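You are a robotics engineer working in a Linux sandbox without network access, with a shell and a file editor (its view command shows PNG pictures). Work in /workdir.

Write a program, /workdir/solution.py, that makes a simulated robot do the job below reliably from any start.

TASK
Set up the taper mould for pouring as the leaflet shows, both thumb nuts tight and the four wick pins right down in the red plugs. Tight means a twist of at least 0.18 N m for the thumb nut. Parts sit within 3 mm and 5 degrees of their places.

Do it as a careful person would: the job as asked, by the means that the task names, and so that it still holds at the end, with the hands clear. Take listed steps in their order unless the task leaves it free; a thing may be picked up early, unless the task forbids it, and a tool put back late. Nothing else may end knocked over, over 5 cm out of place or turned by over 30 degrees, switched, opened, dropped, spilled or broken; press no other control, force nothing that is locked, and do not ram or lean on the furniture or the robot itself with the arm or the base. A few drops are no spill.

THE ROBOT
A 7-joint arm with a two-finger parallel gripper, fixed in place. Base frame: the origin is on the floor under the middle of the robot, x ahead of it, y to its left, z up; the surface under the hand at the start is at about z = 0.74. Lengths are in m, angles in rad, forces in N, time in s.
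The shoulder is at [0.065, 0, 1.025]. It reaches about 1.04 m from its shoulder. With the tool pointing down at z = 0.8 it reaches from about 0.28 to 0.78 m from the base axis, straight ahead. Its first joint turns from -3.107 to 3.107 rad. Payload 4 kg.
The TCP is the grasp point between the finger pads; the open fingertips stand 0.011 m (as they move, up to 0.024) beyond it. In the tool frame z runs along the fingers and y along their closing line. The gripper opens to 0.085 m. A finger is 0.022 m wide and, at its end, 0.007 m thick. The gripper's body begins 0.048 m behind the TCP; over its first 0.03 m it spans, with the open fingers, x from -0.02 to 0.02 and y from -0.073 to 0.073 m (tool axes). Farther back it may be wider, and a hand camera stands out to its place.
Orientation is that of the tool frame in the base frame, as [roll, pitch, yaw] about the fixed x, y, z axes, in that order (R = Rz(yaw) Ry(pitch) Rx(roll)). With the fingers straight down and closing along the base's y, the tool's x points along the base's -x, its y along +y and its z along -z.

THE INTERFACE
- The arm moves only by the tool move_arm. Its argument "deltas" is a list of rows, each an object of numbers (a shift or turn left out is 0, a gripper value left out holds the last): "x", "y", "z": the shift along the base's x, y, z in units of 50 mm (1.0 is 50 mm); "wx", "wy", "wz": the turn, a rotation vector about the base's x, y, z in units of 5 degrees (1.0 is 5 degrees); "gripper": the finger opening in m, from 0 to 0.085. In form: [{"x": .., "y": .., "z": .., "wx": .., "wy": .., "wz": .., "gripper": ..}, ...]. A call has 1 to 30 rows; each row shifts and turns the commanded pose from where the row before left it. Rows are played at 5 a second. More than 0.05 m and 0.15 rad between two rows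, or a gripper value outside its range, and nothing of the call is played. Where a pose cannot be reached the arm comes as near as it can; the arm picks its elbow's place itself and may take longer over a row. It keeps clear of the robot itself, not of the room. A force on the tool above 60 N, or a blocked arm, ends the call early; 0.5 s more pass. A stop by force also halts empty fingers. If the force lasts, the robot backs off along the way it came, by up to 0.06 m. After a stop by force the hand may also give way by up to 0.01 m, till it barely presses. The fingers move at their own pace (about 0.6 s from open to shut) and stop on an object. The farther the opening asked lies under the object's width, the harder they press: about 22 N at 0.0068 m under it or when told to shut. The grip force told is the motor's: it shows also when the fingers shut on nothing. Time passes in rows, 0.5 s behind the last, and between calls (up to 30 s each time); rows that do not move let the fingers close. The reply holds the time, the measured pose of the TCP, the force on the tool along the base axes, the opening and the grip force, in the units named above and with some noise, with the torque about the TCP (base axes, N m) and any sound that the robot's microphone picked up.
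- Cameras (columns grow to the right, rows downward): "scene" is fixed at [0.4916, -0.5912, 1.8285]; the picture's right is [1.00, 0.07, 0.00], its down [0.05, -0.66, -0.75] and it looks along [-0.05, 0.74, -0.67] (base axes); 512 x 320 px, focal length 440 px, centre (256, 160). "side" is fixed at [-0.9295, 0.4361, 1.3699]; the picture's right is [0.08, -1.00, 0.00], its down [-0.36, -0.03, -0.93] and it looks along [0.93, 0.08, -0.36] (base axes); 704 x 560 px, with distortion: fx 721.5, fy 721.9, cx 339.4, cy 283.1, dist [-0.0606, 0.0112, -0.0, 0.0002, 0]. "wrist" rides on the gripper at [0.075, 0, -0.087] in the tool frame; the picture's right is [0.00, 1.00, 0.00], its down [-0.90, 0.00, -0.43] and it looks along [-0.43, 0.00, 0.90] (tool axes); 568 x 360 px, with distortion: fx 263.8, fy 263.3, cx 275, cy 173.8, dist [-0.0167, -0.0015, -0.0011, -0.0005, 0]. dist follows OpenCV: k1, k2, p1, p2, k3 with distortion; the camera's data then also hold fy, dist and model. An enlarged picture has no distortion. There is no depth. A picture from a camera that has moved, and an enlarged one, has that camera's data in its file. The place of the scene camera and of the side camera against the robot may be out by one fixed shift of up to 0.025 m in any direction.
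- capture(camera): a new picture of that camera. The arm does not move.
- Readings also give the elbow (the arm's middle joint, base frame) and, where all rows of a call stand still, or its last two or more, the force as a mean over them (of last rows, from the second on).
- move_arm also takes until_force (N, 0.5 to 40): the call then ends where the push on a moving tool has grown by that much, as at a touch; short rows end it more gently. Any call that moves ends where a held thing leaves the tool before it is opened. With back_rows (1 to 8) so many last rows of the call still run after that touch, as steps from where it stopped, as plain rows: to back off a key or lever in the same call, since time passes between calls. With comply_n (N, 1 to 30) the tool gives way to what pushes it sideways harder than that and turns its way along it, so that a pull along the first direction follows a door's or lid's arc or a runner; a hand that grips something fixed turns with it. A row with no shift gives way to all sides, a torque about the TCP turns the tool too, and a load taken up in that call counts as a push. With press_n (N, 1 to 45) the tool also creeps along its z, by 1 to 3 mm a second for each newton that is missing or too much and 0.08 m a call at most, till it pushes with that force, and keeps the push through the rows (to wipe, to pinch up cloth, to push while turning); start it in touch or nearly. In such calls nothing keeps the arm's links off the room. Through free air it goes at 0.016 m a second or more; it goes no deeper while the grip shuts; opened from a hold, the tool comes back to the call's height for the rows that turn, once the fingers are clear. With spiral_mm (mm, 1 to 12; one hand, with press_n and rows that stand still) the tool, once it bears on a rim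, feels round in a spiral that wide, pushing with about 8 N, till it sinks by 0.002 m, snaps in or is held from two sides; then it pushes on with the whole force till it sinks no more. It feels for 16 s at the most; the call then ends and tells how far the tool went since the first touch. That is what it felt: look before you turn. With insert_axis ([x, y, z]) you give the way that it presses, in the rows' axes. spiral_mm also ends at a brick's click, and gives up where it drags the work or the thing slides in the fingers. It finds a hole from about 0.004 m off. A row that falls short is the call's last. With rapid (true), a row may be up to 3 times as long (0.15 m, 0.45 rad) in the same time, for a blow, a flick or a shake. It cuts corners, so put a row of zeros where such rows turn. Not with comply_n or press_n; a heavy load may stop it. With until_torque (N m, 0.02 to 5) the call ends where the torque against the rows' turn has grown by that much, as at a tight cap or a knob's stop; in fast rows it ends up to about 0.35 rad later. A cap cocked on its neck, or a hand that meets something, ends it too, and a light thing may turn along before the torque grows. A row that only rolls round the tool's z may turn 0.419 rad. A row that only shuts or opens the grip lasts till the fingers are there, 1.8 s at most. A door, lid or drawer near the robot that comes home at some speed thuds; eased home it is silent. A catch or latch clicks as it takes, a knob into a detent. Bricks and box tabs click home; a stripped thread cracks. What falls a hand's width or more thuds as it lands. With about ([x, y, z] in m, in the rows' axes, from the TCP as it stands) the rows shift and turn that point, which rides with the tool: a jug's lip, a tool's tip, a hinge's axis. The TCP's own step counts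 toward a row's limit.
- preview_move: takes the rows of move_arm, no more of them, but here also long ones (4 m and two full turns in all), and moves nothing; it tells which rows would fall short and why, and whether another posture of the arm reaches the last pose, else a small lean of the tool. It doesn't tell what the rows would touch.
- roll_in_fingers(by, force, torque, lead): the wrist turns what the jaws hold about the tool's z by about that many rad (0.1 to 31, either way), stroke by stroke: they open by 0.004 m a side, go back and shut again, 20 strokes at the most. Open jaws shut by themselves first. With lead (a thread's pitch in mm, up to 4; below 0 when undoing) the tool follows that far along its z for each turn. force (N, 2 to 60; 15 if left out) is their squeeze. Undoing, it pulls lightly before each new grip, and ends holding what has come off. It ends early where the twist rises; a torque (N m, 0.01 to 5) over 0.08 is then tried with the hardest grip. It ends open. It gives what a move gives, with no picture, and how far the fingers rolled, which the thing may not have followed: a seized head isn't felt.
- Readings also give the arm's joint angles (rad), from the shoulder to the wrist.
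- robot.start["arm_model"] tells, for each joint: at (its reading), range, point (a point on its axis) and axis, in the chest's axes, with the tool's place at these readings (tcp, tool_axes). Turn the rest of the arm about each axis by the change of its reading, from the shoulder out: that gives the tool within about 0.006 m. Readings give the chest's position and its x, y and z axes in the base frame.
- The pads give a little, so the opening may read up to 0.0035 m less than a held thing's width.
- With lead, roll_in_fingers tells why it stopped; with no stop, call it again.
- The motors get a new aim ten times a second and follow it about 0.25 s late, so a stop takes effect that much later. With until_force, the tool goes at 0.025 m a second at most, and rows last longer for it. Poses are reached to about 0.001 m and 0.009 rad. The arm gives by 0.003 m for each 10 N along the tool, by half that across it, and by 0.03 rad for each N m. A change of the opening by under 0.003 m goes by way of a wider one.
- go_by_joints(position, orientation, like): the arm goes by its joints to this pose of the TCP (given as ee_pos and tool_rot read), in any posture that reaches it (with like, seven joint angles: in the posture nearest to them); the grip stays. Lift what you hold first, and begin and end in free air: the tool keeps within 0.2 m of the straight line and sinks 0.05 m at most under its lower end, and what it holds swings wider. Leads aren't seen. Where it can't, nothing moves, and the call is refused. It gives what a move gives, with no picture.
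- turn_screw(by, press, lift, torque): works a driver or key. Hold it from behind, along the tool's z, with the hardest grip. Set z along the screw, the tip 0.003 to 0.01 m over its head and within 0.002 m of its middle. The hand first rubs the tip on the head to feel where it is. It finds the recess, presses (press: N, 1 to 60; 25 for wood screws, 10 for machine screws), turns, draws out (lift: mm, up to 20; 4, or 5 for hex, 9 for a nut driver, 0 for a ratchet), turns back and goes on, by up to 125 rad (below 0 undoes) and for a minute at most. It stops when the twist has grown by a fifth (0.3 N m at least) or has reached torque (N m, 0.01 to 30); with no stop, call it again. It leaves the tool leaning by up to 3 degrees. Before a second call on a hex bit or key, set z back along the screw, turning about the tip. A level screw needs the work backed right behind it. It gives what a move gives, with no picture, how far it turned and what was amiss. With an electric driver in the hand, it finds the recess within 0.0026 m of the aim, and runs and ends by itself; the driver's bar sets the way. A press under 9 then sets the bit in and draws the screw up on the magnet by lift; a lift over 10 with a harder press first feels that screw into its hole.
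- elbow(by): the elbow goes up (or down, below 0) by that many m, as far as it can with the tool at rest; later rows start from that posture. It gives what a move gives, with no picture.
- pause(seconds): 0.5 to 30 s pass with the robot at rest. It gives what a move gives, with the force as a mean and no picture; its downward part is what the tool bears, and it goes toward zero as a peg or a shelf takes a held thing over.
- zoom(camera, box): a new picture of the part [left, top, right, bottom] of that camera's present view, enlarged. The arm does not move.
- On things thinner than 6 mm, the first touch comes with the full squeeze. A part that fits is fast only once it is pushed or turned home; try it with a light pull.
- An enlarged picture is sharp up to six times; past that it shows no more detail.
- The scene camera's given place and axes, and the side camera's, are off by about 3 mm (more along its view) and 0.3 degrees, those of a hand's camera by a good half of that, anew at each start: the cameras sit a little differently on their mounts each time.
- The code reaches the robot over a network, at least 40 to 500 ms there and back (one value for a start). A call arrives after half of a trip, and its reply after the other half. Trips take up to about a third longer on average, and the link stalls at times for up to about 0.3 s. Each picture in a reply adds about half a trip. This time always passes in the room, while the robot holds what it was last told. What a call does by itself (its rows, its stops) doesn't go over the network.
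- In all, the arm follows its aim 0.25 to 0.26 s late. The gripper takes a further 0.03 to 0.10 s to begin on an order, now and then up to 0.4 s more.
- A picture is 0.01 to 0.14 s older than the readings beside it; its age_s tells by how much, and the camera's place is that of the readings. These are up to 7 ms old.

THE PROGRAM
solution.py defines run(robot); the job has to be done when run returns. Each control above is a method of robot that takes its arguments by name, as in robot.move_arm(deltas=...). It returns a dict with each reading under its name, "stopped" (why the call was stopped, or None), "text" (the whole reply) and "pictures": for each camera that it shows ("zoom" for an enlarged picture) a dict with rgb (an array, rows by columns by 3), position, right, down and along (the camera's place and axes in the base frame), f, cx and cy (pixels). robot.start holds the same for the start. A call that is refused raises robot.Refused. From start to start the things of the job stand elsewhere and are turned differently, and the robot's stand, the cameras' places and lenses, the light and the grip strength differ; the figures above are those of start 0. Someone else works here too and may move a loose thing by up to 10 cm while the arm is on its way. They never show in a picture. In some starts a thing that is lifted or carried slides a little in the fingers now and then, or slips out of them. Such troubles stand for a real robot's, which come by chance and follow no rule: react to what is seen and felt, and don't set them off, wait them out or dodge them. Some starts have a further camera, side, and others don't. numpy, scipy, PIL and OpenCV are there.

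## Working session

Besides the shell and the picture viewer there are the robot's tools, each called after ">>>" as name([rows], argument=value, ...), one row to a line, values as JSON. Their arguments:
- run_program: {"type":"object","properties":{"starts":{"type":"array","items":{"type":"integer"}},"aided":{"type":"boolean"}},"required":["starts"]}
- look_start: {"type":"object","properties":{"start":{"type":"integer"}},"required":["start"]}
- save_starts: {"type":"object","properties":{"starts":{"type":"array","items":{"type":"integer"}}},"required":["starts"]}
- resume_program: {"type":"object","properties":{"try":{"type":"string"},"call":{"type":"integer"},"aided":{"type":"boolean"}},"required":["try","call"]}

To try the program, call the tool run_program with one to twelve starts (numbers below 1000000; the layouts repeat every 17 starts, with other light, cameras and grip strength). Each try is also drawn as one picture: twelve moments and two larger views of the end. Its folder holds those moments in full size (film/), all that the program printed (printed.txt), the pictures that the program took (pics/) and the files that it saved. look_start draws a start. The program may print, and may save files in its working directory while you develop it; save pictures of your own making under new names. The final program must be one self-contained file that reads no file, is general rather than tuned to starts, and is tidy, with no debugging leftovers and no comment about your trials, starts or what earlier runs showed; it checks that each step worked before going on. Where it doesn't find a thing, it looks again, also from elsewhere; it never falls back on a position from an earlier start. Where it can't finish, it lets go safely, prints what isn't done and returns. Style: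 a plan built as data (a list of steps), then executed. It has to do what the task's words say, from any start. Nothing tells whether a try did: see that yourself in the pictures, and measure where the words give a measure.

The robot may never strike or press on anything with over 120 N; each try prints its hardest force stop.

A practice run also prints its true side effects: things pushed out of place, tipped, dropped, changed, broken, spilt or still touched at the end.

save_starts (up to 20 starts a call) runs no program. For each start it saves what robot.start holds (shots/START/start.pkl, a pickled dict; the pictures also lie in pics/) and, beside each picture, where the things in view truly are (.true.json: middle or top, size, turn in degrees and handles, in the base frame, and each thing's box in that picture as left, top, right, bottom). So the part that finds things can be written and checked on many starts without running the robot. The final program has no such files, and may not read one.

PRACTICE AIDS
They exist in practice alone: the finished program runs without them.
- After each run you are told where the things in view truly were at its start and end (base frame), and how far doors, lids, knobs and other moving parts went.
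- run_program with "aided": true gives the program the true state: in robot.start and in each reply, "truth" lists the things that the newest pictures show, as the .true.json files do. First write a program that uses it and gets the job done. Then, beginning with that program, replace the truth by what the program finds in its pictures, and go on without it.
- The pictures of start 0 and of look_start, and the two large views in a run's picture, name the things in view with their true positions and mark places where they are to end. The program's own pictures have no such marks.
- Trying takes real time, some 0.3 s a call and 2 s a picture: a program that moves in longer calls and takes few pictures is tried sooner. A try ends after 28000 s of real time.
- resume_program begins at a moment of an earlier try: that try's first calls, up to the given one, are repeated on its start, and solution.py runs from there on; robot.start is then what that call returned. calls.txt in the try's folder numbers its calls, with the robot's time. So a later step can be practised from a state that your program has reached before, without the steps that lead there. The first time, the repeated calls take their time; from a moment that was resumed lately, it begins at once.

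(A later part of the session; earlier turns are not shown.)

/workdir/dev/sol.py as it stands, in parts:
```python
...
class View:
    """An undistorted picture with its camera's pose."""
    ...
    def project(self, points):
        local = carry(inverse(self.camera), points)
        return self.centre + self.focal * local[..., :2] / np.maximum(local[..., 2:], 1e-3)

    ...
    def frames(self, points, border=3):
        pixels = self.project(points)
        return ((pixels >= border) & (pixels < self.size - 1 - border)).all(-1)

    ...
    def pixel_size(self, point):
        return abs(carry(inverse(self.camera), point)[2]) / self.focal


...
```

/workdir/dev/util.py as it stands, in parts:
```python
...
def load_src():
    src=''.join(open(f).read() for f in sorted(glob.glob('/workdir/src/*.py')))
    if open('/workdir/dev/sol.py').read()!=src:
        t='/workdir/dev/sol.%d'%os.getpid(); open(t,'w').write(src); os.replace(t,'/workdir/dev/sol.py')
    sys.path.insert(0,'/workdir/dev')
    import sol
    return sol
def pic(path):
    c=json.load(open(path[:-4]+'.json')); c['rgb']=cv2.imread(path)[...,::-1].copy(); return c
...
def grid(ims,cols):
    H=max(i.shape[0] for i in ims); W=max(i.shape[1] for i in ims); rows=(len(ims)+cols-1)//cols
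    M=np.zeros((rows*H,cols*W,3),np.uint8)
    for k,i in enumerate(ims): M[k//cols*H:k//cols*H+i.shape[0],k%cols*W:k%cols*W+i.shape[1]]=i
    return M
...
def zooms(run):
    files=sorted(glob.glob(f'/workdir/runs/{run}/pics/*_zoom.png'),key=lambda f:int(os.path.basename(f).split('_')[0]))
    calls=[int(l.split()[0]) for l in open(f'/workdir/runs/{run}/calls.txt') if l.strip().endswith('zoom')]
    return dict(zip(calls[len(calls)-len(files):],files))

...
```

View /tmp/show.png

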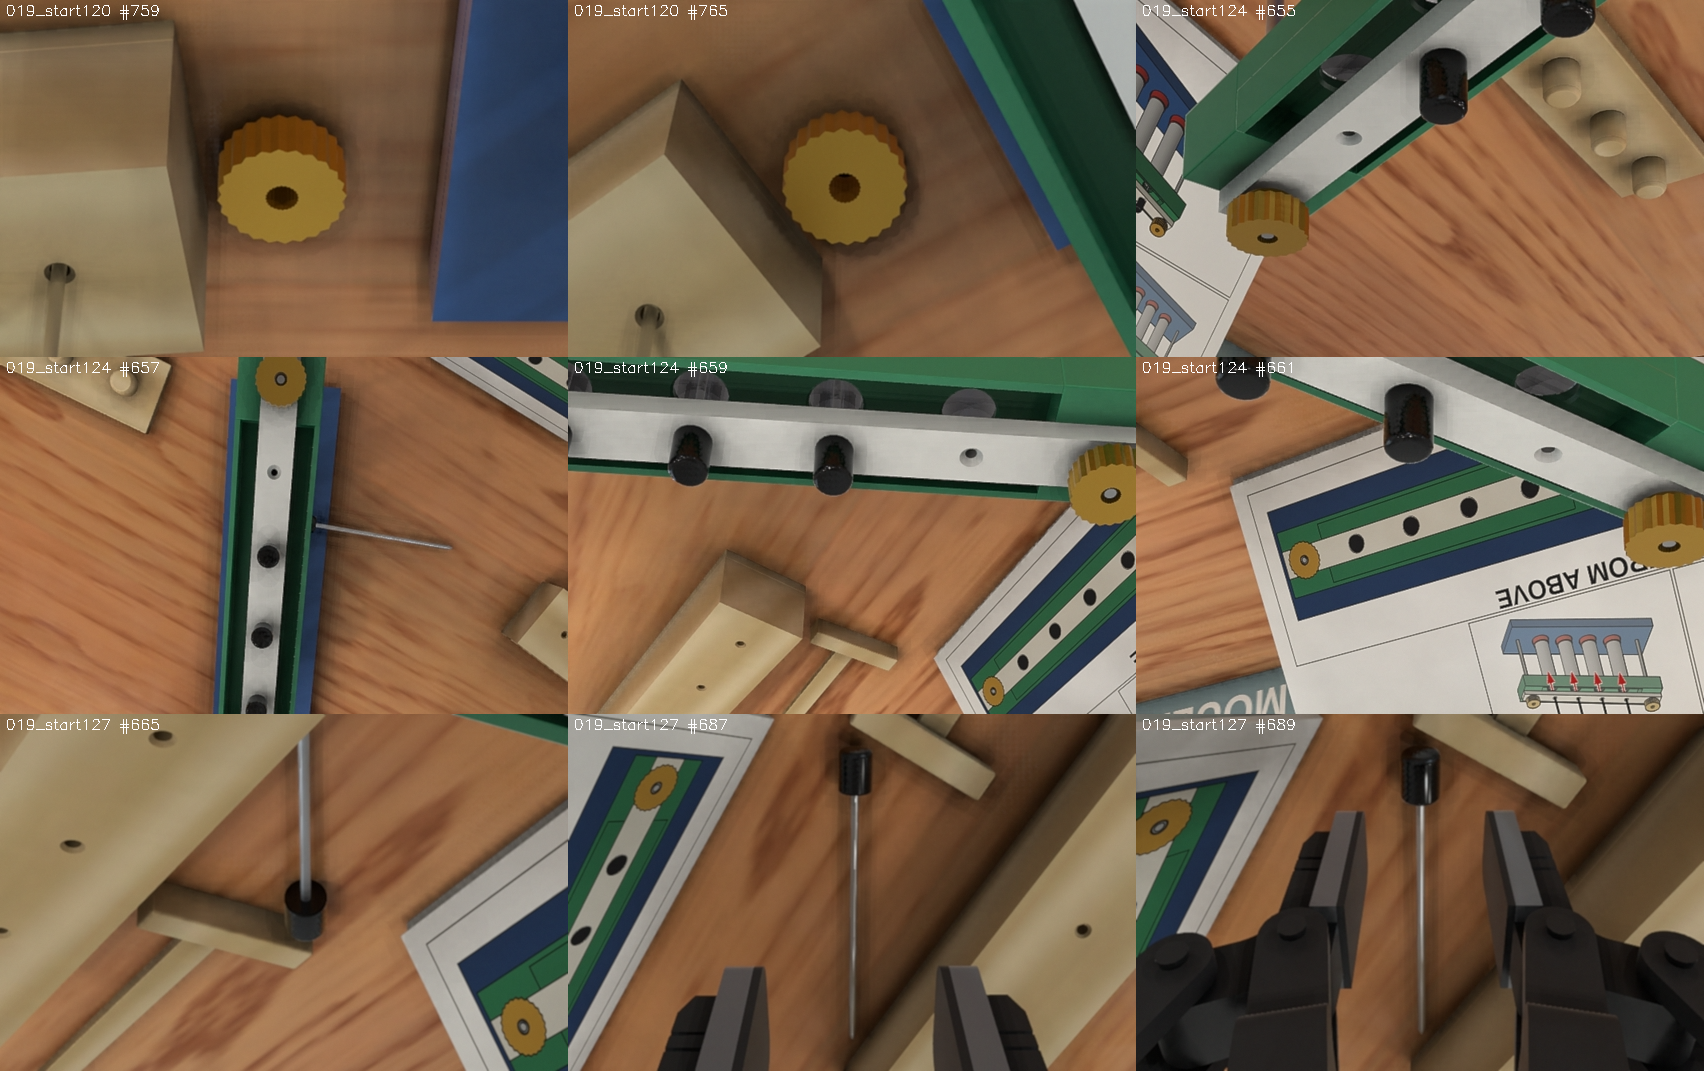

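```bash
cd /workdir; cat > /tmp/v2.py <<'E'
import sys; sys.path.insert(0,'/workdir/dev')
from util import *
S=load_src(); P=zooms('019_start124'); ims=[]
tgt=np.array([0.535,0.125,0.758])
for n in sorted(P):
    if 627<n<654:
        v=S.View(pic(P[n])); u=v.project(tgt)
        if v.frames(tgt[None],20).all():
            k=0.1/v.pixel_size(tgt); M=np.array([[170/k,0,170-u[0]*170/k],[0,170/k,170-u[1]*170/k]])
            im=cv2.warpAffine(v.rgb[...,::-1],M,(340,340),flags=cv2.INTER_CUBIC); cv2.putText(im,f'#{n}',(5,15),0,.5,(255,255,255)); ims.append(im)
cv2.imwrite('/tmp/show.png',grid(ims,4)); print(len(ims))
E
python3 /tmp/v2.py; grep -n "fit base\|fit head.*foot110\|^> place\|^!!\|^> screw\|PRACTICE" runs/019_start125/trace.txt | cut -c1-130 | awk 'NR>18' | head -70
```

```text
11
354:     fit head pics [269] q0.91 d [-0.4 -0.1  0.3] rot [-0.0  0.0 -0.1] foot110.3 err [-0.5 -0.4 -0.7] i76
355:> place ('guide', 0)
371:     fit head pics [280] q0.91 d [ 0.4  0.3  0.0] rot [ 0.0  0.0  0.0] foot110.0 err [ 0.2  0.1 -1.0] i81
389:> place ('nut', -115)
405:     fit head pics [303] q0.82 d [-0.6  0.5 -0.0] rot [ 0.0 -0.0 -0.0] foot110.0 err [-0.7  0.3 -1.0] i89
422:> screw ('nut', -115)
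425:     fit head pics [316] q0.83 d [-0.6  0.6 -0.0] rot [ 0.0 -0.0 -0.1] foot110.0 err [-0.7  0.3 -1.0] i93
440:> place ('nut', 115)
478:     fit head pics [352] q0.77 d [ 2.6  0.3  0.0] rot [ 0.0 -0.0 -0.0] foot110.0 err [-6.6 -2.9 -1.0] i104
487:     fit base pics [358, 360, 363] q0.86 d [ 9.1  2.7 -0.0] rot [-0.0  0.0  0.1] foot-0.0 err [-0.0 -0.5  0.1] i105
503:> screw ('nut', 115)
506:     fit head pics [374] q0.76 d [ 0.2 -0.5  0.0] rot [ 0.0 -0.0 -0.1] foot110.0 err [ 0.2 -1.0 -1.0] i110
520:> screw ('nut', -115)
523:     fit head pics [384] q0.84 d [-0.3  0.8  0.0] rot [ 0.0 -0.0 -0.0] foot110.0 err [-0.3  0.3 -1.0] i112
535:> screw ('nut', 115)
538:     fit head pics [394] q0.76 d [ 0.9 -0.2 -0.0] rot [-0.0  0.0 -0.0] foot110.0 err [ 0.9 -0.7 -1.0] i114
551:> screw ('nut', -115)
554:     fit head pics [405] q0.83 d [-0.3  1.1 -0.0] rot [ 0.0 -0.0  0.0] foot110.0 err [-0.3  0.6 -1.0] i116
567:> screw ('nut', 115)
570:     fit head pics [416] q0.77 d [ 0.7 -0.2 -0.0] rot [-0.0  0.0 -0.0] foot110.0 err [ 0.7 -0.7 -1.0] i118
583:> place ('pin', -23)
602:     fit head pics [439] q0.82 d [ 0.0  0.4 -0.0] rot [-0.0 -0.0 -0.0] foot110.0 err [-0.0 -0.2 -1.0] i124
625:     fit head pics [455] q0.84 d [ 0.3  0.6 -0.0] rot [-0.0  0.0 -0.0] foot110.0 err [ 0.3  0.0 -1.0] i129
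635:> place ('pin', 23)
651:     fit head pics [473] q0.63 d [ 0.2  0.3 -0.0] rot [-0.0  0.0 -0.1] foot110.0 err [ 0.2 -0.2 -1.0] i135
675:     fit head pics [490] q0.80 d [-0.0  0.0 -0.0] rot [-0.0  0.0 -0.0] foot110.0 err [-0.1 -0.5 -1.0] i140
687:> place ('pin', -69)
704:** PRACTICE DROP pin [ 439.7 -108.3 1050.1]
705:!! Setback the pin has left the fingers
715:     fit base pics [518, 520, 523] q0.89 d [ 0.1 -0.1  0.0] rot [-0.0 -0.0  0.0] foot0.0 err [-0.9 -0.7  0.1] i146
753:> place ('pin', -69)
771:     fit head pics [570] q0.89 d [-0.3  0.9 -0.0] rot [-0.0  0.0 -0.0] foot110.0 err [-0.1  0.2 -1.0] i165
794:!! Setback the pin does not sit as it should
804:     fit base pics [592, 594, 597] q0.89 d [-0.1  0.0  0.0] rot [-0.0 -0.0 -0.0] foot0.0 err [-0.9 -0.6  0.1] i172
834:> place ('pin', -69)
851:     fit head pics [632] q0.84 d [-0.4  0.9 -0.0] rot [ 0.0 -0.0 -0.0] foot110.0 err [-0.3  0.2 -1.0] i191
873:     fit head pics [646] q0.83 d [-0.1  0.7 -0.0] rot [-0.0 -0.0 -0.0] foot110.0 err [-0.1  0.1 -1.0] i197
883:> place ('pin', 69)
900:     fit head pics [665] q0.51 d [-0.5 -0.3 -0.0] rot [-0.0 -0.0  0.0] foot110.0 err [-0.4 -1.0 -1.0] i203
920:     fit head pics [678] q0.74 d [ 0.5  0.1  0.0] rot [-0.0  0.0 -0.1] foot110.0 err [ 0.5 -0.5 -1.0] i208
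939:     fit base pics [692, 694, 697] q0.89 d [ 0.0 -0.1  0.0] rot [-0.0 -0.0  0.0] foot0.0 err [-0.9 -0.8  0.1] i210
```

View /tmp/show.png

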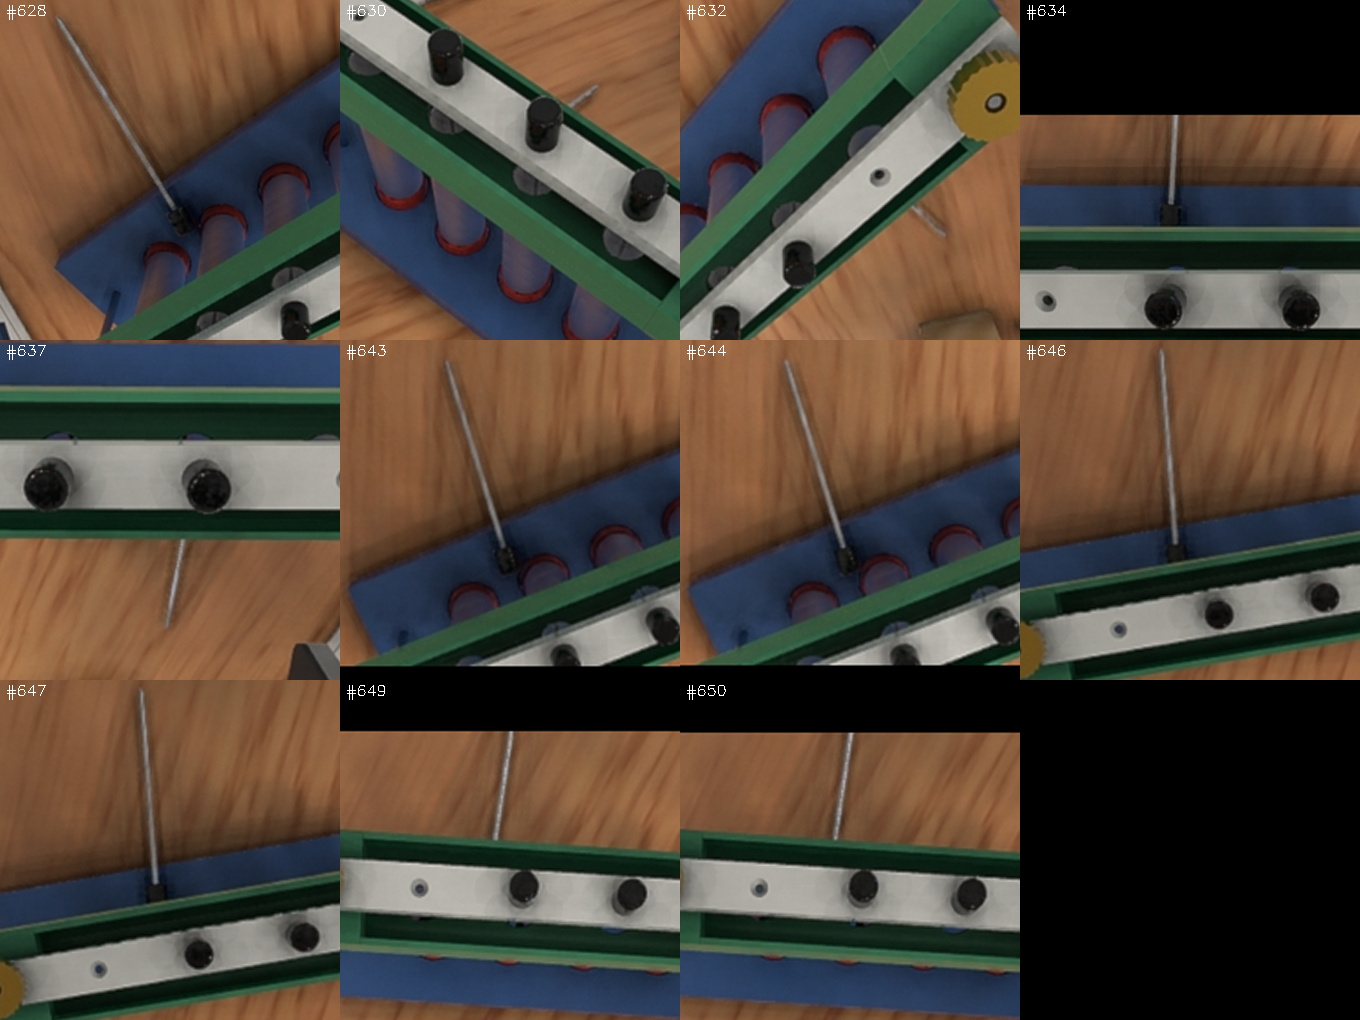

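```bash
cd /workdir; sed -n 436,480p runs/019_start125/trace.txt | cut -c1-230; echo ...; sed -n 753,834p runs/019_start125/trace.txt | cut -c1-200 | grep -v "w8[45]"
```

```text
     fit nut pics [323] q0.96 d [-0.2  1.4  0.9] rot [-1.0 -0.2  0.0] foot142.9 err [-0.6  0.2 -1.0] i94
   #324 t891 move[2] {'until_force': 20} p [ 367.9 -102.4  932.4] F [ 0.2 -0.1  1.2] w37.5 j3 1.5 j7 -2.3 
   #325 t896 go_b[0]  p [ 367.8 -102.3  932.5] F [ 0.4 -0.2  0.0] w37.5 j3 0.0 j7 -2.2 
   truth [('base', 487, -72, 817, 0), ('plug', 510, -67, 764, 0), ('plug', 421, -89, 764, 0), ('plug', 554, -55, 764, 0), ('plug', 465, -78, 764, 0), ('tube', 554, -55, 811, 0), ('tube', 465, -78, 811, 0), ('tube', 509, -67, 811, 
> place ('nut', 115)
> fetch ('nut', 115)
> stage ('nut', [496.0, -326.0, 748.0], 0)
> take ('nut', [496.0, -326.0, 748.0], 0) cost 1.4 tilt 0/0 open 44
   #326 t909 move[12]  p [ 491.0 -324.4  936.2] F [-1.2 -0.2  0.2] w44.6 j3 0.3 j7 -2.6 
     fit nut pics [328] q1.00 d [ 0.4 -0.3  0.8] rot [ 0.4 -0.2  0.0] foot1.0 err [ 120.9 -225.2 -142.9] i95
     fit nut pics [328] q1.00 d [ 0.3 -0.1  0.0] rot [-0.0  0.0 -0.0] foot0.0 err [ 121.2 -225.3 -143.9] i96
   #329 t917 move[8] {'until_force': 6} p [ 492.1 -325.4  802.9] F [-0.1  0.0 -0.6] w44.6 j3 0.2 j7 -2.5 
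     fit nut pics [328, 330] q0.92 d [ 0.3  0.1 -0.9] rot [-0.4  0.1  0.0] foot-0.9 err [ 121.5 -225.2 -144.8] i97
     fit nut pics [328, 330] q0.88 d [-0.4 -0.0 -0.0] rot [ 0.0  0.0 -0.0] foot-0.0 err [ 121.1 -225.2 -143.9] i98
   #331 t920 move[5] {'until_force': 6} p [ 492.9 -325.1  765.4] F [ 0.5  0.1 -0.2] w44.6 j3 0.2 j7 -2.5 
   #332 t921 move[2] {'until_force': 6} p [ 492.2 -326.0  765.8] F [-0.1  0.0 -0.6] w44.6 j3 0.2 j7 -2.5 
   #333 t922 move[2]  p [ 492.3 -325.9  765.7] F [-0.8  0.2  0.2] w25.4 j3 0.2 j7 -2.5 
   #334 t926 move[5] {'until_force': 20} p [ 492.5 -325.0  815.2] F [ 1.2 -1.4 -0.6] w25.4 j3 0.2 j7 -2.5 
> set_down
   #335 t932 move[30]  p [ 424.2 -332.1  941.5] F [ 0.0  0.4  0.0] w25.4 j3 -0.4 j7 -0.2 
   #336 t934 move[2]  p [ 424.3 -332.1  941.7] F [ 1.0 -0.4 -0.4] w25.4 j3 -0.4 j7 -0.2 
> look_in_hand
     fit nut pics [337] q0.95 d [-0.7  0.1  1.0] rot [ 0.2 -0.7  0.0] foot175.0 err [  43.9 -227.9   31.1] i99
   #338 t936 move[6]  p [ 424.3 -333.4  942.8] F [ 0.0 -0.2 -1.1] w25.4 j3 -0.4 j7 -0.2 
   #339 t945 move[19] {'until_force': 5} p [ 424.3 -333.2  765.6] F [-0.6  0.1  0.6] w25.4 j3 -0.3 j7 -0.3 stopped in row 19: the force on the tool changed by as much as was asked; the commanded pose now lies on the r
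> let_go
   #340 t946 move[2]  p [ 424.2 -333.2  765.5] F [ 0.2 -0.1 -0.2] w33.5 j3 -0.3 j7 -0.3 
   #341 t949 move[5] {'until_force': 20} p [ 424.1 -333.5  810.7] F [ 0.6  0.4  0.2] w33.5 j3 -0.3 j7 -0.2 
> take ('nut', [420.0, -330.0, 747.0], 0) cost 0.0 tilt 0/0 open 44
   #342 t952 move[8]  p [ 419.1 -330.4  939.4] F [ 0.9 -0.7  0.6] w44.1 j3 -0.4 j7 -0.2 
     fit nut pics [344] q0.99 d [ 0.3 -0.1  0.8] rot [-0.3 -0.0  0.0] foot-0.3 err [  44.2 -229.3 -144.2] i100
     fit nut pics [344] q0.99 d [ 0.1 -0.0 -0.0] rot [-0.0  0.0  0.0] foot-0.0 err [  44.3 -229.4 -143.9] i101
   #345 t959 move[8] {'until_force': 6} p [ 422.5 -329.3  800.5] F [-1.0  0.1 -0.3] w44.1 j3 -0.3 j7 -0.2 
     fit nut pics [344, 346] q0.99 d [-0.4  0.4 -2.0] rot [ 0.3  0.2 -0.0] foot-2.0 err [  43.9 -229.0 -145.9] i102
     fit nut pics [344, 346] q0.93 d [ 0.5 -0.5 -0.0] rot [-0.0 -0.0 -0.0] foot-0.0 err [  44.4 -229.5 -143.9] i103
   #347 t962 move[5] {'until_force': 6} p [ 420.6 -331.7  765.4] F [ 0.5  1.0 -0.6] w44.1 j3 -0.3 j7 -0.2 
   #348 t964 move[2] {'until_force': 6} p [ 420.1 -331.1  765.6] F [ 0.6 -0.7  0.3] w44.1 j3 -0.3 j7 -0.2 
   #349 t965 move[2]  p [ 419.9 -331.1  765.3] F [ 0.4 -0.1  0.2] w25.6 j3 -0.3 j7 -0.2 
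   #350 t968 move[5] {'until_force': 20} p [ 420.0 -328.9  815.9] F [-0.5 -0.2 -0.5] w25.6 j3 -0.3 j7 -0.2 
> approach ('nut', 115)
   #351 t973 move[21]  p [586.7 -44.8 941.7] F [ 0.0  0.2 -1.0] w25.6 j3 -0.5 j7 -0.2 
> check_mould
     fit head pics [352] q0.77 d [ 2.6  0.3  0.0] rot [ 0.0 -0.0 -0.0] foot110.0 err [-6.6 -2.9 -1.0] i104
> look_over
> inspect
...
> place ('pin', -69)
> fetch ('pin', -69)
> take ('pin', [498.0, -190.0, 900.0], 74) cost 6.7 tilt 29/45 open 31
   #558 t1760 move[26]  p [ 456.7 -166.2 1141.1] F [ 0.0  0.3  0.3] w31.2 j3 -0.2 j7 -0.2 
     fit pin pics [560] q0.93 d [-0.2 -0.2 -0.3] rot [-0.0  0.0  0.8] foot126.9 err [ 0.0  0.2 -3.2] i161
     fit pin pics [560] q0.94 d [-0.0  0.0 -0.1] rot [-0.0 -0.0 -0.0] foot126.9 err [ 0.1  0.2 -3.3] i162
   #561 t1768 move[27]  p [ 503.2 -198.9  955.8] F [ 0.1 -0.5 -0.2] w31.2 j3 -0.7 j7 2.4 
   #562 t1769 move[2] {'until_force': 6} p [ 503.7 -198.0  958.3] F [ 0.2 -0.6 -0.8] w31.2 j3 -0.7 j7 2.4 
     fit pin pics [560, 563] q0.84 d [ 0.0  0.2 -2.0] rot [ 0.3  0.3  1.1] foot125.7 err [-0.9 -0.1 -4.8] i163
     fit pin pics [560, 563] q0.81 d [-0.0 -0.0 -0.4] rot [ 0.0  0.0  0.0] foot125.3 err [-1.0 -0.2 -5.2] i164
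   #564 t1772 move[6] {'until_force': 6} p [ 501.0 -199.1  913.6] F [-0.1  0.3  0.3] w31.2 j3 -0.8 j7 2.4 
   #565 t1774 move[2] {'until_force': 6} p [ 502.7 -198.1  913.5] F [ 0.3  0.5 -1.6] w31.2 j3 -0.8 j7 2.4 
   #566 t1775 move[2]  p [ 502.5 -198.3  913.9] F [ 0.3 -0.5 -0.9] w12.8 j3 -0.8 j7 2.4 
   #567 t1778 move[5] {'until_force': 20} p [ 502.2 -198.1  966.0] F [-0.2  0.6 -0.3] w12.8 j3 -0.8 j7 2.4 
> approach ('pin', -69)
   #568 t1785 move[30]  p [ 436.4 -115.4 1024.6] F [ 0.0  0.1  0.7] w12.8 j3 -0.1 j7 -0.5 
   #569 t1787 move[7]  p [ 423.4 -104.2 1020.2] F [ 0.4  0.0  0.2] w12.8 j3 -0.0 j7 -1.0 
> check_mould
     fit head pics [570] q0.89 d [-0.3  0.9 -0.0] rot [-0.0  0.0 -0.0] foot110.0 err [-0.1  0.2 -1.0] i165
> thread ('pin', -69)
   #571 t1791 move[12]  p [ 424.1 -103.2 1050.8] F [ 0.7 -0.2  0.4] w12.8 j3 -0.0 j7 -0.7 
> aim_pin ('pin', -69)
   #572 t1793 move[3] {'until_force': 6} p [ 449.7 -107.7 1030.2] F [-0.4 -0.4  0.4] w12.8 j3 -0.0 j7 -0.7 
     tip pic 573 [-6.7 -0.7  6.2] at [  86.7    0.2  106.0] i166
   #574 t1795 move[2] {'until_force': 6} p [ 450.2 -106.5 1031.4] F [-0.3 -0.6 -0.6] w12.8 j3 -0.0 j7 -0.7 
     tip pic 575 [-0.3  0.2  0.3] at [ 80.1  -0.6 112.2] i167
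     fit guide pics [575] q1.00 d [-0.2  0.8  0.0] rot [-0.0 -0.0 -0.0] foot134.0 err [-0.1  0.1 -1.0] i168
   #576 t1798 move[4] {'until_force': 6} p [ 423.9 -100.8 1027.0] F [-0.4 -0.1  0.5] w12.8 j3 -0.0 j7 -0.7 
   #577 t1799 move[2] {'until_force': 6} p [ 424.0 -102.1 1026.8] F [ 0.5  0.3 -0.6] w12.8 j3 -0.0 j7 -0.7 
   #578 t1800 move[2] {'until_force': 6} p [ 423.1 -101.1 1027.0] F [-1.3  0.1  0.0] w12.8 j3 -0.0 j7 -0.7 
   #579 t1801 move[2] {'until_force': 6} p [ 424.0 -102.3 1026.8] F [-0.2 -0.3  0.0] w12.8 j3 -0.0 j7 -0.7 
   #580 t1802 move[2] {'until_force': 6} p [ 424.1 -102.2 1027.1] F [ 0.7 -0.5  0.0] w12.8 j3 -0.0 j7 -0.7 
   #581 t1809 move[30] {'until_force': 5} p [ 423.2 -101.7  943.1] F [-0.1  0.9  1.1] w12.8 j3 -0.0 j7 -0.6 
   #582 t1812 move[12] {'until_force': 5} p [422.9 -99.9 923.9] F [ 0.8  2.7 -0.9] w12.8 j3 -0.0 j7 -0.5 stopped in row 8: the force on the tool changed by as much as was asked; the commanded pose now
> let_go
   #583 t1813 move[2]  p [ 422.7 -101.9  924.7] F [-0.3  0.0  0.6] w20.7 j3 -0.0 j7 -0.5 
   #584 t1816 move[5] {'until_force': 20} p [ 422.1 -103.2  969.7] F [-0.6 -0.2  0.5] w20.7 j3 -0.0 j7 -0.6 
> check_seat ('pin', -69)
     fit pin pics [585] q0.37 d [-0.8 -0.4  1.3] rot [ 0.5 -0.2  0.0] foot27.8 err [-0.2 -4.1 -8.8] i169
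     fit pin pics [585] q0.53 d [-0.7 -1.0 -0.4] rot [ 0.2 -0.3  0.0] foot30.1 err [-0.0 -4.9 -6.6] i170
     fit pin pics [585] q1.00 d [-0.6 -1.6  1.8] rot [ 0.9 -1.4 -0.0] foot36.4 err [ 1.3 -4.8 -0.3] i171
!! Setback the pin does not sit as it should
> recover
   #586 t1820 move[5] {'until_force': 20} p [ 422.2 -102.5 1019.5] F [-0.4  0.6  0.2] w20.7 j3 -0.0 j7 -0.6 
> inspect
     fit base pics [592, 594, 597] q0.89 d [-0.1  0.0  0.0] rot [-0.0 -0.0 -0.0] foot0.0 err [-0.9 -0.6  0.1] i172
     fit pin pics [592, 594, 597] q0.04 d [ 1.4 -1.0 -1.8] rot [-0.2 -0.2  0.0] foot24.7 err [45.3  9.7 -2.9] i173
     fit pin pics [592, 594, 597] q0.12 d [-0.7  0.4  2.1] rot [ 0.2 -0.4 -0.0] foot32.6 err [ 43.5  11.4   4.9] i174
     fit pin pics [592, 594, 597] q0.12 d [-0.7  0.6 -1.5] rot [-0.0  0.1 -0.0] foot33.0 err [ 43.0  11.4   5.4] i175
     fit pin pics [592, 594, 597] q0.37 d [-0.9 -0.8  2.4] rot [ 0.1  0.1  0.0] foot28.9 err [-0.7 -4.8 -7.8] i176
     fit pin pics [592, 594, 597] q0.39 d [-0.4 -0.7  1.6] rot [ 1.2 -0.0 -0.0] foot32.2 err [-0.1 -3.6 -4.5] i177
     fit pin pics [592, 594, 597] q0.73 d [-0.5 -0.9  1.8] rot [ 1.1  0.8  0.0] foot36.3 err [-1.0 -3.9 -0.3] i178
     fit pin pics [592, 594, 597] q0.72 d [ 0.3  0.5 -0.2] rot [-0.3 -0.4  0.0] foot26.4 err [-0.0 -0.7 -1.3] i179
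     fit pin pics [592, 594, 597] q0.71 d [ 0.3  0.5 -4.1] rot [-0.4 -0.4  0.0] foot26.4 err [-0.0 -0.7 -1.3] i180
     fit pin pics [592, 594, 597] q0.32 d [ 0.2  0.6 -1.5] rot [-0.2 -0.6  0.0] foot33.0 err [ 0.1 -0.4  5.3] i181
     fit pin pics [592, 594, 597] q0.77 d [-0.2  0.5 -0.1] rot [ 0.6 -0.9  0.0] foot26.4 err [ 0.6  0.6 -1.2] i182
     fit pin pics [592, 594, 597] q0.76 d [-0.2  0.6 -4.1] rot [ 0.5 -0.9  0.0] foot26.5 err [ 0.6  0.6 -1.2] i183
     fit pin pics [592, 594, 597] q0.37 d [-0.4  0.3 -2.0] rot [ 0.3  0.1  0.0] foot32.5 err [-0.7  0.1  4.9] i184
     fit nut pics [592, 594, 597] q0.88 d [ 0.5  0.3 -0.8] rot [-0.4  1.9 -0.0] foot141.2 err [222.8  57.8  -1.7] i185
     fit nut pics [592, 594, 597] q0.88 d [ 0.1  0.3 -0.2] rot [ 0.6 -0.7  0.0] foot141.8 err [ 0.1 -0.4 -1.1] i186
> search
     find pin pics 600 613 c11 cpu20 q0.55 [419.0 -92.0 895.0] l1 e6; q0.39 [577.0 -65.0 866.0] l0 e71;
> study ('pin', [419.0, -92.0, 895.0], 1)
     examine pin pics 615 620 c12 cpu32 q0.78 [420.0 -91.0 898.0] l3 e2;
   stock missing [] leaflet True [('pin', 4, 1), ('pin', 2, 3)]
> place ('pin', -69)
```

```bash
cd /workdir; sed -n 405,436p runs/019_start125/trace.txt | cut -c1-260; grep -h "roll\[" runs/019_*/trace.txt | grep "'by': 31" | head -30 | cut -c1-260
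```

```text
     fit head pics [303] q0.82 d [-0.6  0.5 -0.0] rot [ 0.0 -0.0 -0.0] foot110.0 err [-0.7  0.3 -1.0] i89
> set_in ('nut', -115)
> look_in_hand
     fit nut pics [304] q0.93 d [-1.3  0.4  1.2] rot [-0.2 -1.3 -0.0] foot173.4 err [-1.3  0.0 -2.5] i90
   #305 t705 move[6]  p [ 368.5 -104.3  943.9] F [ 1.2  0.3 -0.4] w24.3 j3 -0.9 j7 -0.2 
   #306 t706 move[2] {'until_force': 6} p [ 367.3 -101.9  929.4] F [-0.9  0.6 -0.7] w24.3 j3 -0.8 j7 -0.2 
> look_in_hand
     fit nut pics [307] q0.89 d [-0.0  0.2  0.1] rot [-0.1 -0.0 -0.0] foot159.9 err [-1.9  0.3 -2.0] i91
   #308 t708 move[2] {'until_force': 6} p [ 368.4 -105.3  929.3] F [-0.2  0.1 -1.0] w24.3 j3 -0.8 j7 -0.2 
   #309 t709 move[2] {'until_force': 6} p [ 367.4 -104.7  929.5] F [ 0.3  0.0 -0.1] w24.3 j3 -0.8 j7 -0.2 
   #310 t711 move[8] {'until_force': 5} p [ 368.1 -105.8  922.5] F [-0.3  0.1 -0.1] w24.3 j3 -0.8 j7 -0.2 stopped in row 5: the force on the tool changed by as much as was asked; the commanded pose now lies on the ro
   #311 t716 move[5] {'press_n': 12, 'spiral_mm': 2.5} p [ 366.5 -103.0  915.8] F [ 1.2 -0.1  1.7] w24.3 j3 -0.8 j7 -0.2 stopped in row 5: it sank and bears again, or is held from two sides; the commanded pose is now the measured o the tool went since the firs
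> let_go
   #312 t718 move[2]  p [ 366.5 -103.0  915.8] F [ 0.1 -0.9 -1.2] w34.4 j3 -0.8 j7 -0.2 
   #313 t721 move[5] {'until_force': 20} p [ 364.9 -101.8  960.7] F [ 0.1  0.3  0.5] w34.4 j3 -0.8 j7 -0.1 
> check_seat ('nut', -115)
     fit nut pics [314] q1.00 d [ 0.3  0.4  6.2] rot [-0.4  0.6 -0.0] foot148.2 err [-0.0 -0.7 -0.7] i92
> screw ('nut', -115)
   #315 t724 move[6]  p [ 368.2 -104.1  945.8] F [-0.4  0.3 -0.1] w40.6 j3 -0.8 j7 -0.2 
> check_mould
     fit head pics [316] q0.83 d [-0.6  0.6 -0.0] rot [ 0.0 -0.0 -0.1] foot110.0 err [-0.7  0.3 -1.0] i93
   #317 t726 move[6]  p [ 366.9 -104.5  946.0] F [-0.6  0.1  0.0] w40.6 j3 -0.8 j7 -0.2 
   #318 t728 move[4] {'until_force': 6} p [ 366.4 -103.9  916.1] F [-0.4  0.1  0.2] w40.6 j3 -0.8 j7 -0.2 
   #319 t796 roll[0] {'by': 31, 'force': 15, 'torque': 0.06, 'lead': 1.0} p [ 366.4 -103.1  913.6] F [ 0.0 -0.5  0.0] w37.5 j3 0.5 j7 -2.6  fingers rolled: 15.359
      moment [ 1.0  1.0 -1.0]
   #320 t862 roll[0] {'by': 16.056926535897933, 'force': 15, 'torque': 0.06, 'lead': 1.0} p [ 366.6 -102.7  912.1] F [-0.4 -0.3 -0.6] w37.5 j3 1.8 j7 -3.1  fingers rolled: 13.963
      moment [ 1.0  0.0  0.0]
   #321 t888 roll[0] {'by': 2.0939265358979346, 'force': 15, 'torque': 0.06, 'lead': 1.0} p [ 366.7 -102.8  911.9] F [-0.1  0.2  0.8] w37.5 j3 1.5 j7 -2.3  fingers rolled: 2.094
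      moment [-1.0 -1.0  0.0]
   #322 t889 move[2] {'until_force': 20} p [ 366.9 -102.5  922.1] F [-0.4  0.0  0.4] w37.5 j3 1.5 j7 -2.3 
> check_seat ('nut', -115)
     fit nut pics [323] q0.96 d [-0.2  1.4  0.9] rot [-1.0 -0.2  0.0] foot142.9 err [-0.6  0.2 -1.0] i94
   #712 t1994 roll[0] {'by': 31, 'force': 15, 'torque': 0.06, 'lead': 1.0} p [ 380.4   15.5  913.3] F [-0.1  0.4  0.6] w36.3 j3 1.9 j7 -3.1  fingers rolled: 16.755
   #448 t1258 roll[0] {'by': 31, 'force': 15, 'torque': 0.06, 'lead': 1.0} p [ 543.6   39.4  912.3] F [-0.4 -0.6 -0.4] w37.2 j3 0.9 j7 -3.1  fingers rolled: 16.057
   #479 t1488 roll[0] {'by': 31, 'force': 15, 'torque': 0.06, 'lead': 1.0} p [ 597.8  263.1  914.2] F [ 0.1 -0.4  1.0] w37.5 j3 0.5 j7 -2.8  fingers rolled: 15.708
   #480 t1553 roll[0] {'by': 31, 'force': 15, 'torque': 0.06, 'lead': 1.0} p [ 597.9  263.1  912.4] F [-0.1  0.1  0.2] w37.5 j3 0.6 j7 -2.8  fingers rolled: 12.566
   #508 t1585 roll[0] {'by': 31, 'force': 15, 'torque': 0.06, 'lead': 1.0} p [ 312.9   10.0  914.6] F [-0.4  0.2 -0.2] w38.3 j3 -0.1 j7 -2.7  fingers rolled: 15.359
   #536 t1789 roll[0] {'by': 31, 'force': 15, 'torque': 0.06, 'lead': 1.0} p [ 541.7   41.1  914.3] F [ 1.2 -0.4  0.2] w37.1 j3 1.0 j7 -3.1  fingers rolled: 16.232
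   #537 t1850 roll[0] {'by': 31, 'force': 15, 'torque': 0.06, 'lead': 1.0} p [ 541.3   41.0  912.9] F [-0.4 -0.6 -0.5] w36.1 j3 1.0 j7 -3.1  fingers rolled: 12.566
   #455 t1031 roll[0] {'by': 31, 'force': 15, 'torque': 0.06, 'lead': 1.0} p [ 326.2  295.5  913.0] F [-1.5 -0.4  0.2] w40.2 j3 1.4 j7 -3.1  fingers rolled: 16.406
   #489 t1229 roll[0] {'by': 31, 'force': 15, 'torque': 0.06, 'lead': 1.0} p [ 488.8  457.4  914.4] F [-0.3  0.1  1.4] w39.6 j3 0.4 j7 -2.7  fingers rolled: 15.359
   #490 t1290 roll[0] {'by': 31, 'force': 15, 'torque': 0.06, 'lead': 1.0} p [ 488.8  457.6  912.5] F [-0.2  0.0 -0.7] w39.6 j3 0.5 j7 -2.8  fingers rolled: 12.741
   #441 t1126 roll[0] {'by': 31, 'force': 15, 'torque': 0.06, 'lead': 1.0} p [ 387.9  109.8  913.3] F [-0.7  0.7 -0.5] w38.1 j3 0.4 j7 -2.7  fingers rolled: 15.533
   #485 t1372 roll[0] {'by': 31, 'force': 15, 'torque': 0.06, 'lead': 1.0} p [ 596.0  207.4  912.7] F [-1.2 -0.1 -0.1] w36.1 j3 0.7 j7 -2.9  fingers rolled: 15.882
   #486 t1433 roll[0] {'by': 31, 'force': 15, 'torque': 0.06, 'lead': 1.0} p [ 595.4  207.5  910.4] F [ 0.0  0.1  0.4] w36.1 j3 0.7 j7 -2.9  fingers rolled: 12.566
   #319 t796 roll[0] {'by': 31, 'force': 15, 'torque': 0.06, 'lead': 1.0} p [ 366.4 -103.1  913.6] F [ 0.0 -0.5  0.0] w37.5 j3 0.5 j7 -2.6  fingers rolled: 15.359
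   #378 t1096 roll[0] {'by': 31, 'force': 15, 'torque': 0.06, 'lead': 1.0} p [598.3 -43.6 913.2] F [-0.5 -1.0  0.2] w39.7 j3 0.8 j7 -3.0  fingers rolled: 16.057
   #379 t1156 roll[0] {'by': 31, 'force': 15, 'torque': 0.06, 'lead': 1.0} p [599.1 -43.7 910.9] F [-0.3  0.3  1.4] w38.4 j3 0.8 j7 -3.0  fingers rolled: 12.566
   #390 t859 roll[0] {'by': 31, 'force': 15, 'torque': 0.06, 'lead': 1.0} p [ 569.4  336.7  913.0] F [ 0.2  1.1  0.4] w37.3 j3 0.6 j7 -2.8  fingers rolled: 15.533
   #421 t1046 roll[0] {'by': 31, 'force': 15, 'torque': 0.06, 'lead': 1.0} p [ 404.9  497.5  912.9] F [-0.2 -0.6 -0.8] w36.3 j3 0.4 j7 -2.8  fingers rolled: 15.708
   #422 t1108 roll[0] {'by': 31, 'force': 15, 'torque': 0.06, 'lead': 1.0} p [ 404.8  497.9  911.6] F [-0.2  0.1  0.5] w36.3 j3 0.5 j7 -2.8  fingers rolled: 12.566
   #429 t1281 roll[0] {'by': 31, 'force': 15, 'torque': 0.06, 'lead': 1.0} p [ 331.8   34.1  914.5] F [ 0.8  1.0 -0.4] w38.9 j3 0.2 j7 -2.8  fingers rolled: 15.359
   #463 t1493 roll[0] {'by': 31, 'force': 15, 'torque': 0.06, 'lead': 1.0} p [ 560.0   58.6  914.2] F [ 0.3  0.7  0.4] w37.5 j3 0.9 j7 -3.0  fingers rolled: 16.057
   #464 t1552 roll[0] {'by': 31, 'force': 15, 'torque': 0.06, 'lead': 1.0} p [ 560.2   58.8  913.1] F [-0.4 -0.7  0.1] w37.5 j3 0.9 j7 -3.0  fingers rolled: 12.566
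   #465 t1069 roll[0] {'by': 31, 'force': 15, 'torque': 0.06, 'lead': 1.0} p [ 264.5  298.8  912.6] F [-0.1 -0.5 -0.4] w37.2 j3 0.1 j7 -2.6  fingers rolled: 15.184
   #513 t1324 roll[0] {'by': 31, 'force': 15, 'torque': 0.06, 'lead': 1.0} p [ 492.8  327.7  914.4] F [ 0.0 -0.5 -1.0] w37.0 j3 0.6 j7 -3.0  fingers rolled: 15.882
   #514 t1385 roll[0] {'by': 31, 'force': 15, 'torque': 0.06, 'lead': 1.0} p [ 493.2  327.8  912.5] F [ 0.2  0.4  0.4] w37.0 j3 0.6 j7 -3.0  fingers rolled: 12.566
   #348 t876 roll[0] {'by': 31, 'force': 15, 'torque': 0.06, 'lead': 1.0} p [ 335.1 -162.2  912.8] F [ 0.1  0.0 -0.1] w38.8 j3 0.7 j7 -2.6  fingers rolled: 15.533
   #378 t1043 roll[0] {'by': 31, 'force': 15, 'torque': 0.06, 'lead': 1.0} p [ 564.2 -153.2  915.5] F [ 0.1  0.7  0.6] w38.4 j3 -0.3 j7 -0.3 the twist at the wrist rose to the torque asked for fingers rolled: 0.157
   #397 t1154 roll[0] {'by': 31, 'force': 15, 'torque': 0.06, 'lead': 1.0} p [ 564.4 -153.7  914.3] F [ 0.4  0.9 -0.5] w38.5 j3 0.9 j7 -3.0  fingers rolled: 16.057
   #398 t1218 roll[0] {'by': 31, 'force': 15, 'torque': 0.06, 'lead': 1.0} p [ 564.1 -153.2  912.9] F [ 0.4 -0.7  0.3] w37.0 j3 0.9 j7 -2.9  fingers rolled: 12.566
   #376 t991 roll[0] {'by': 31, 'force': 15, 'torque': 0.06, 'lead': 1.0} p [509.6 -12.7 913.6] F [ 0.2 -0.9 -0.2] w37.8 j3 1.1 j7 -3.1  fingers rolled: 16.232
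```

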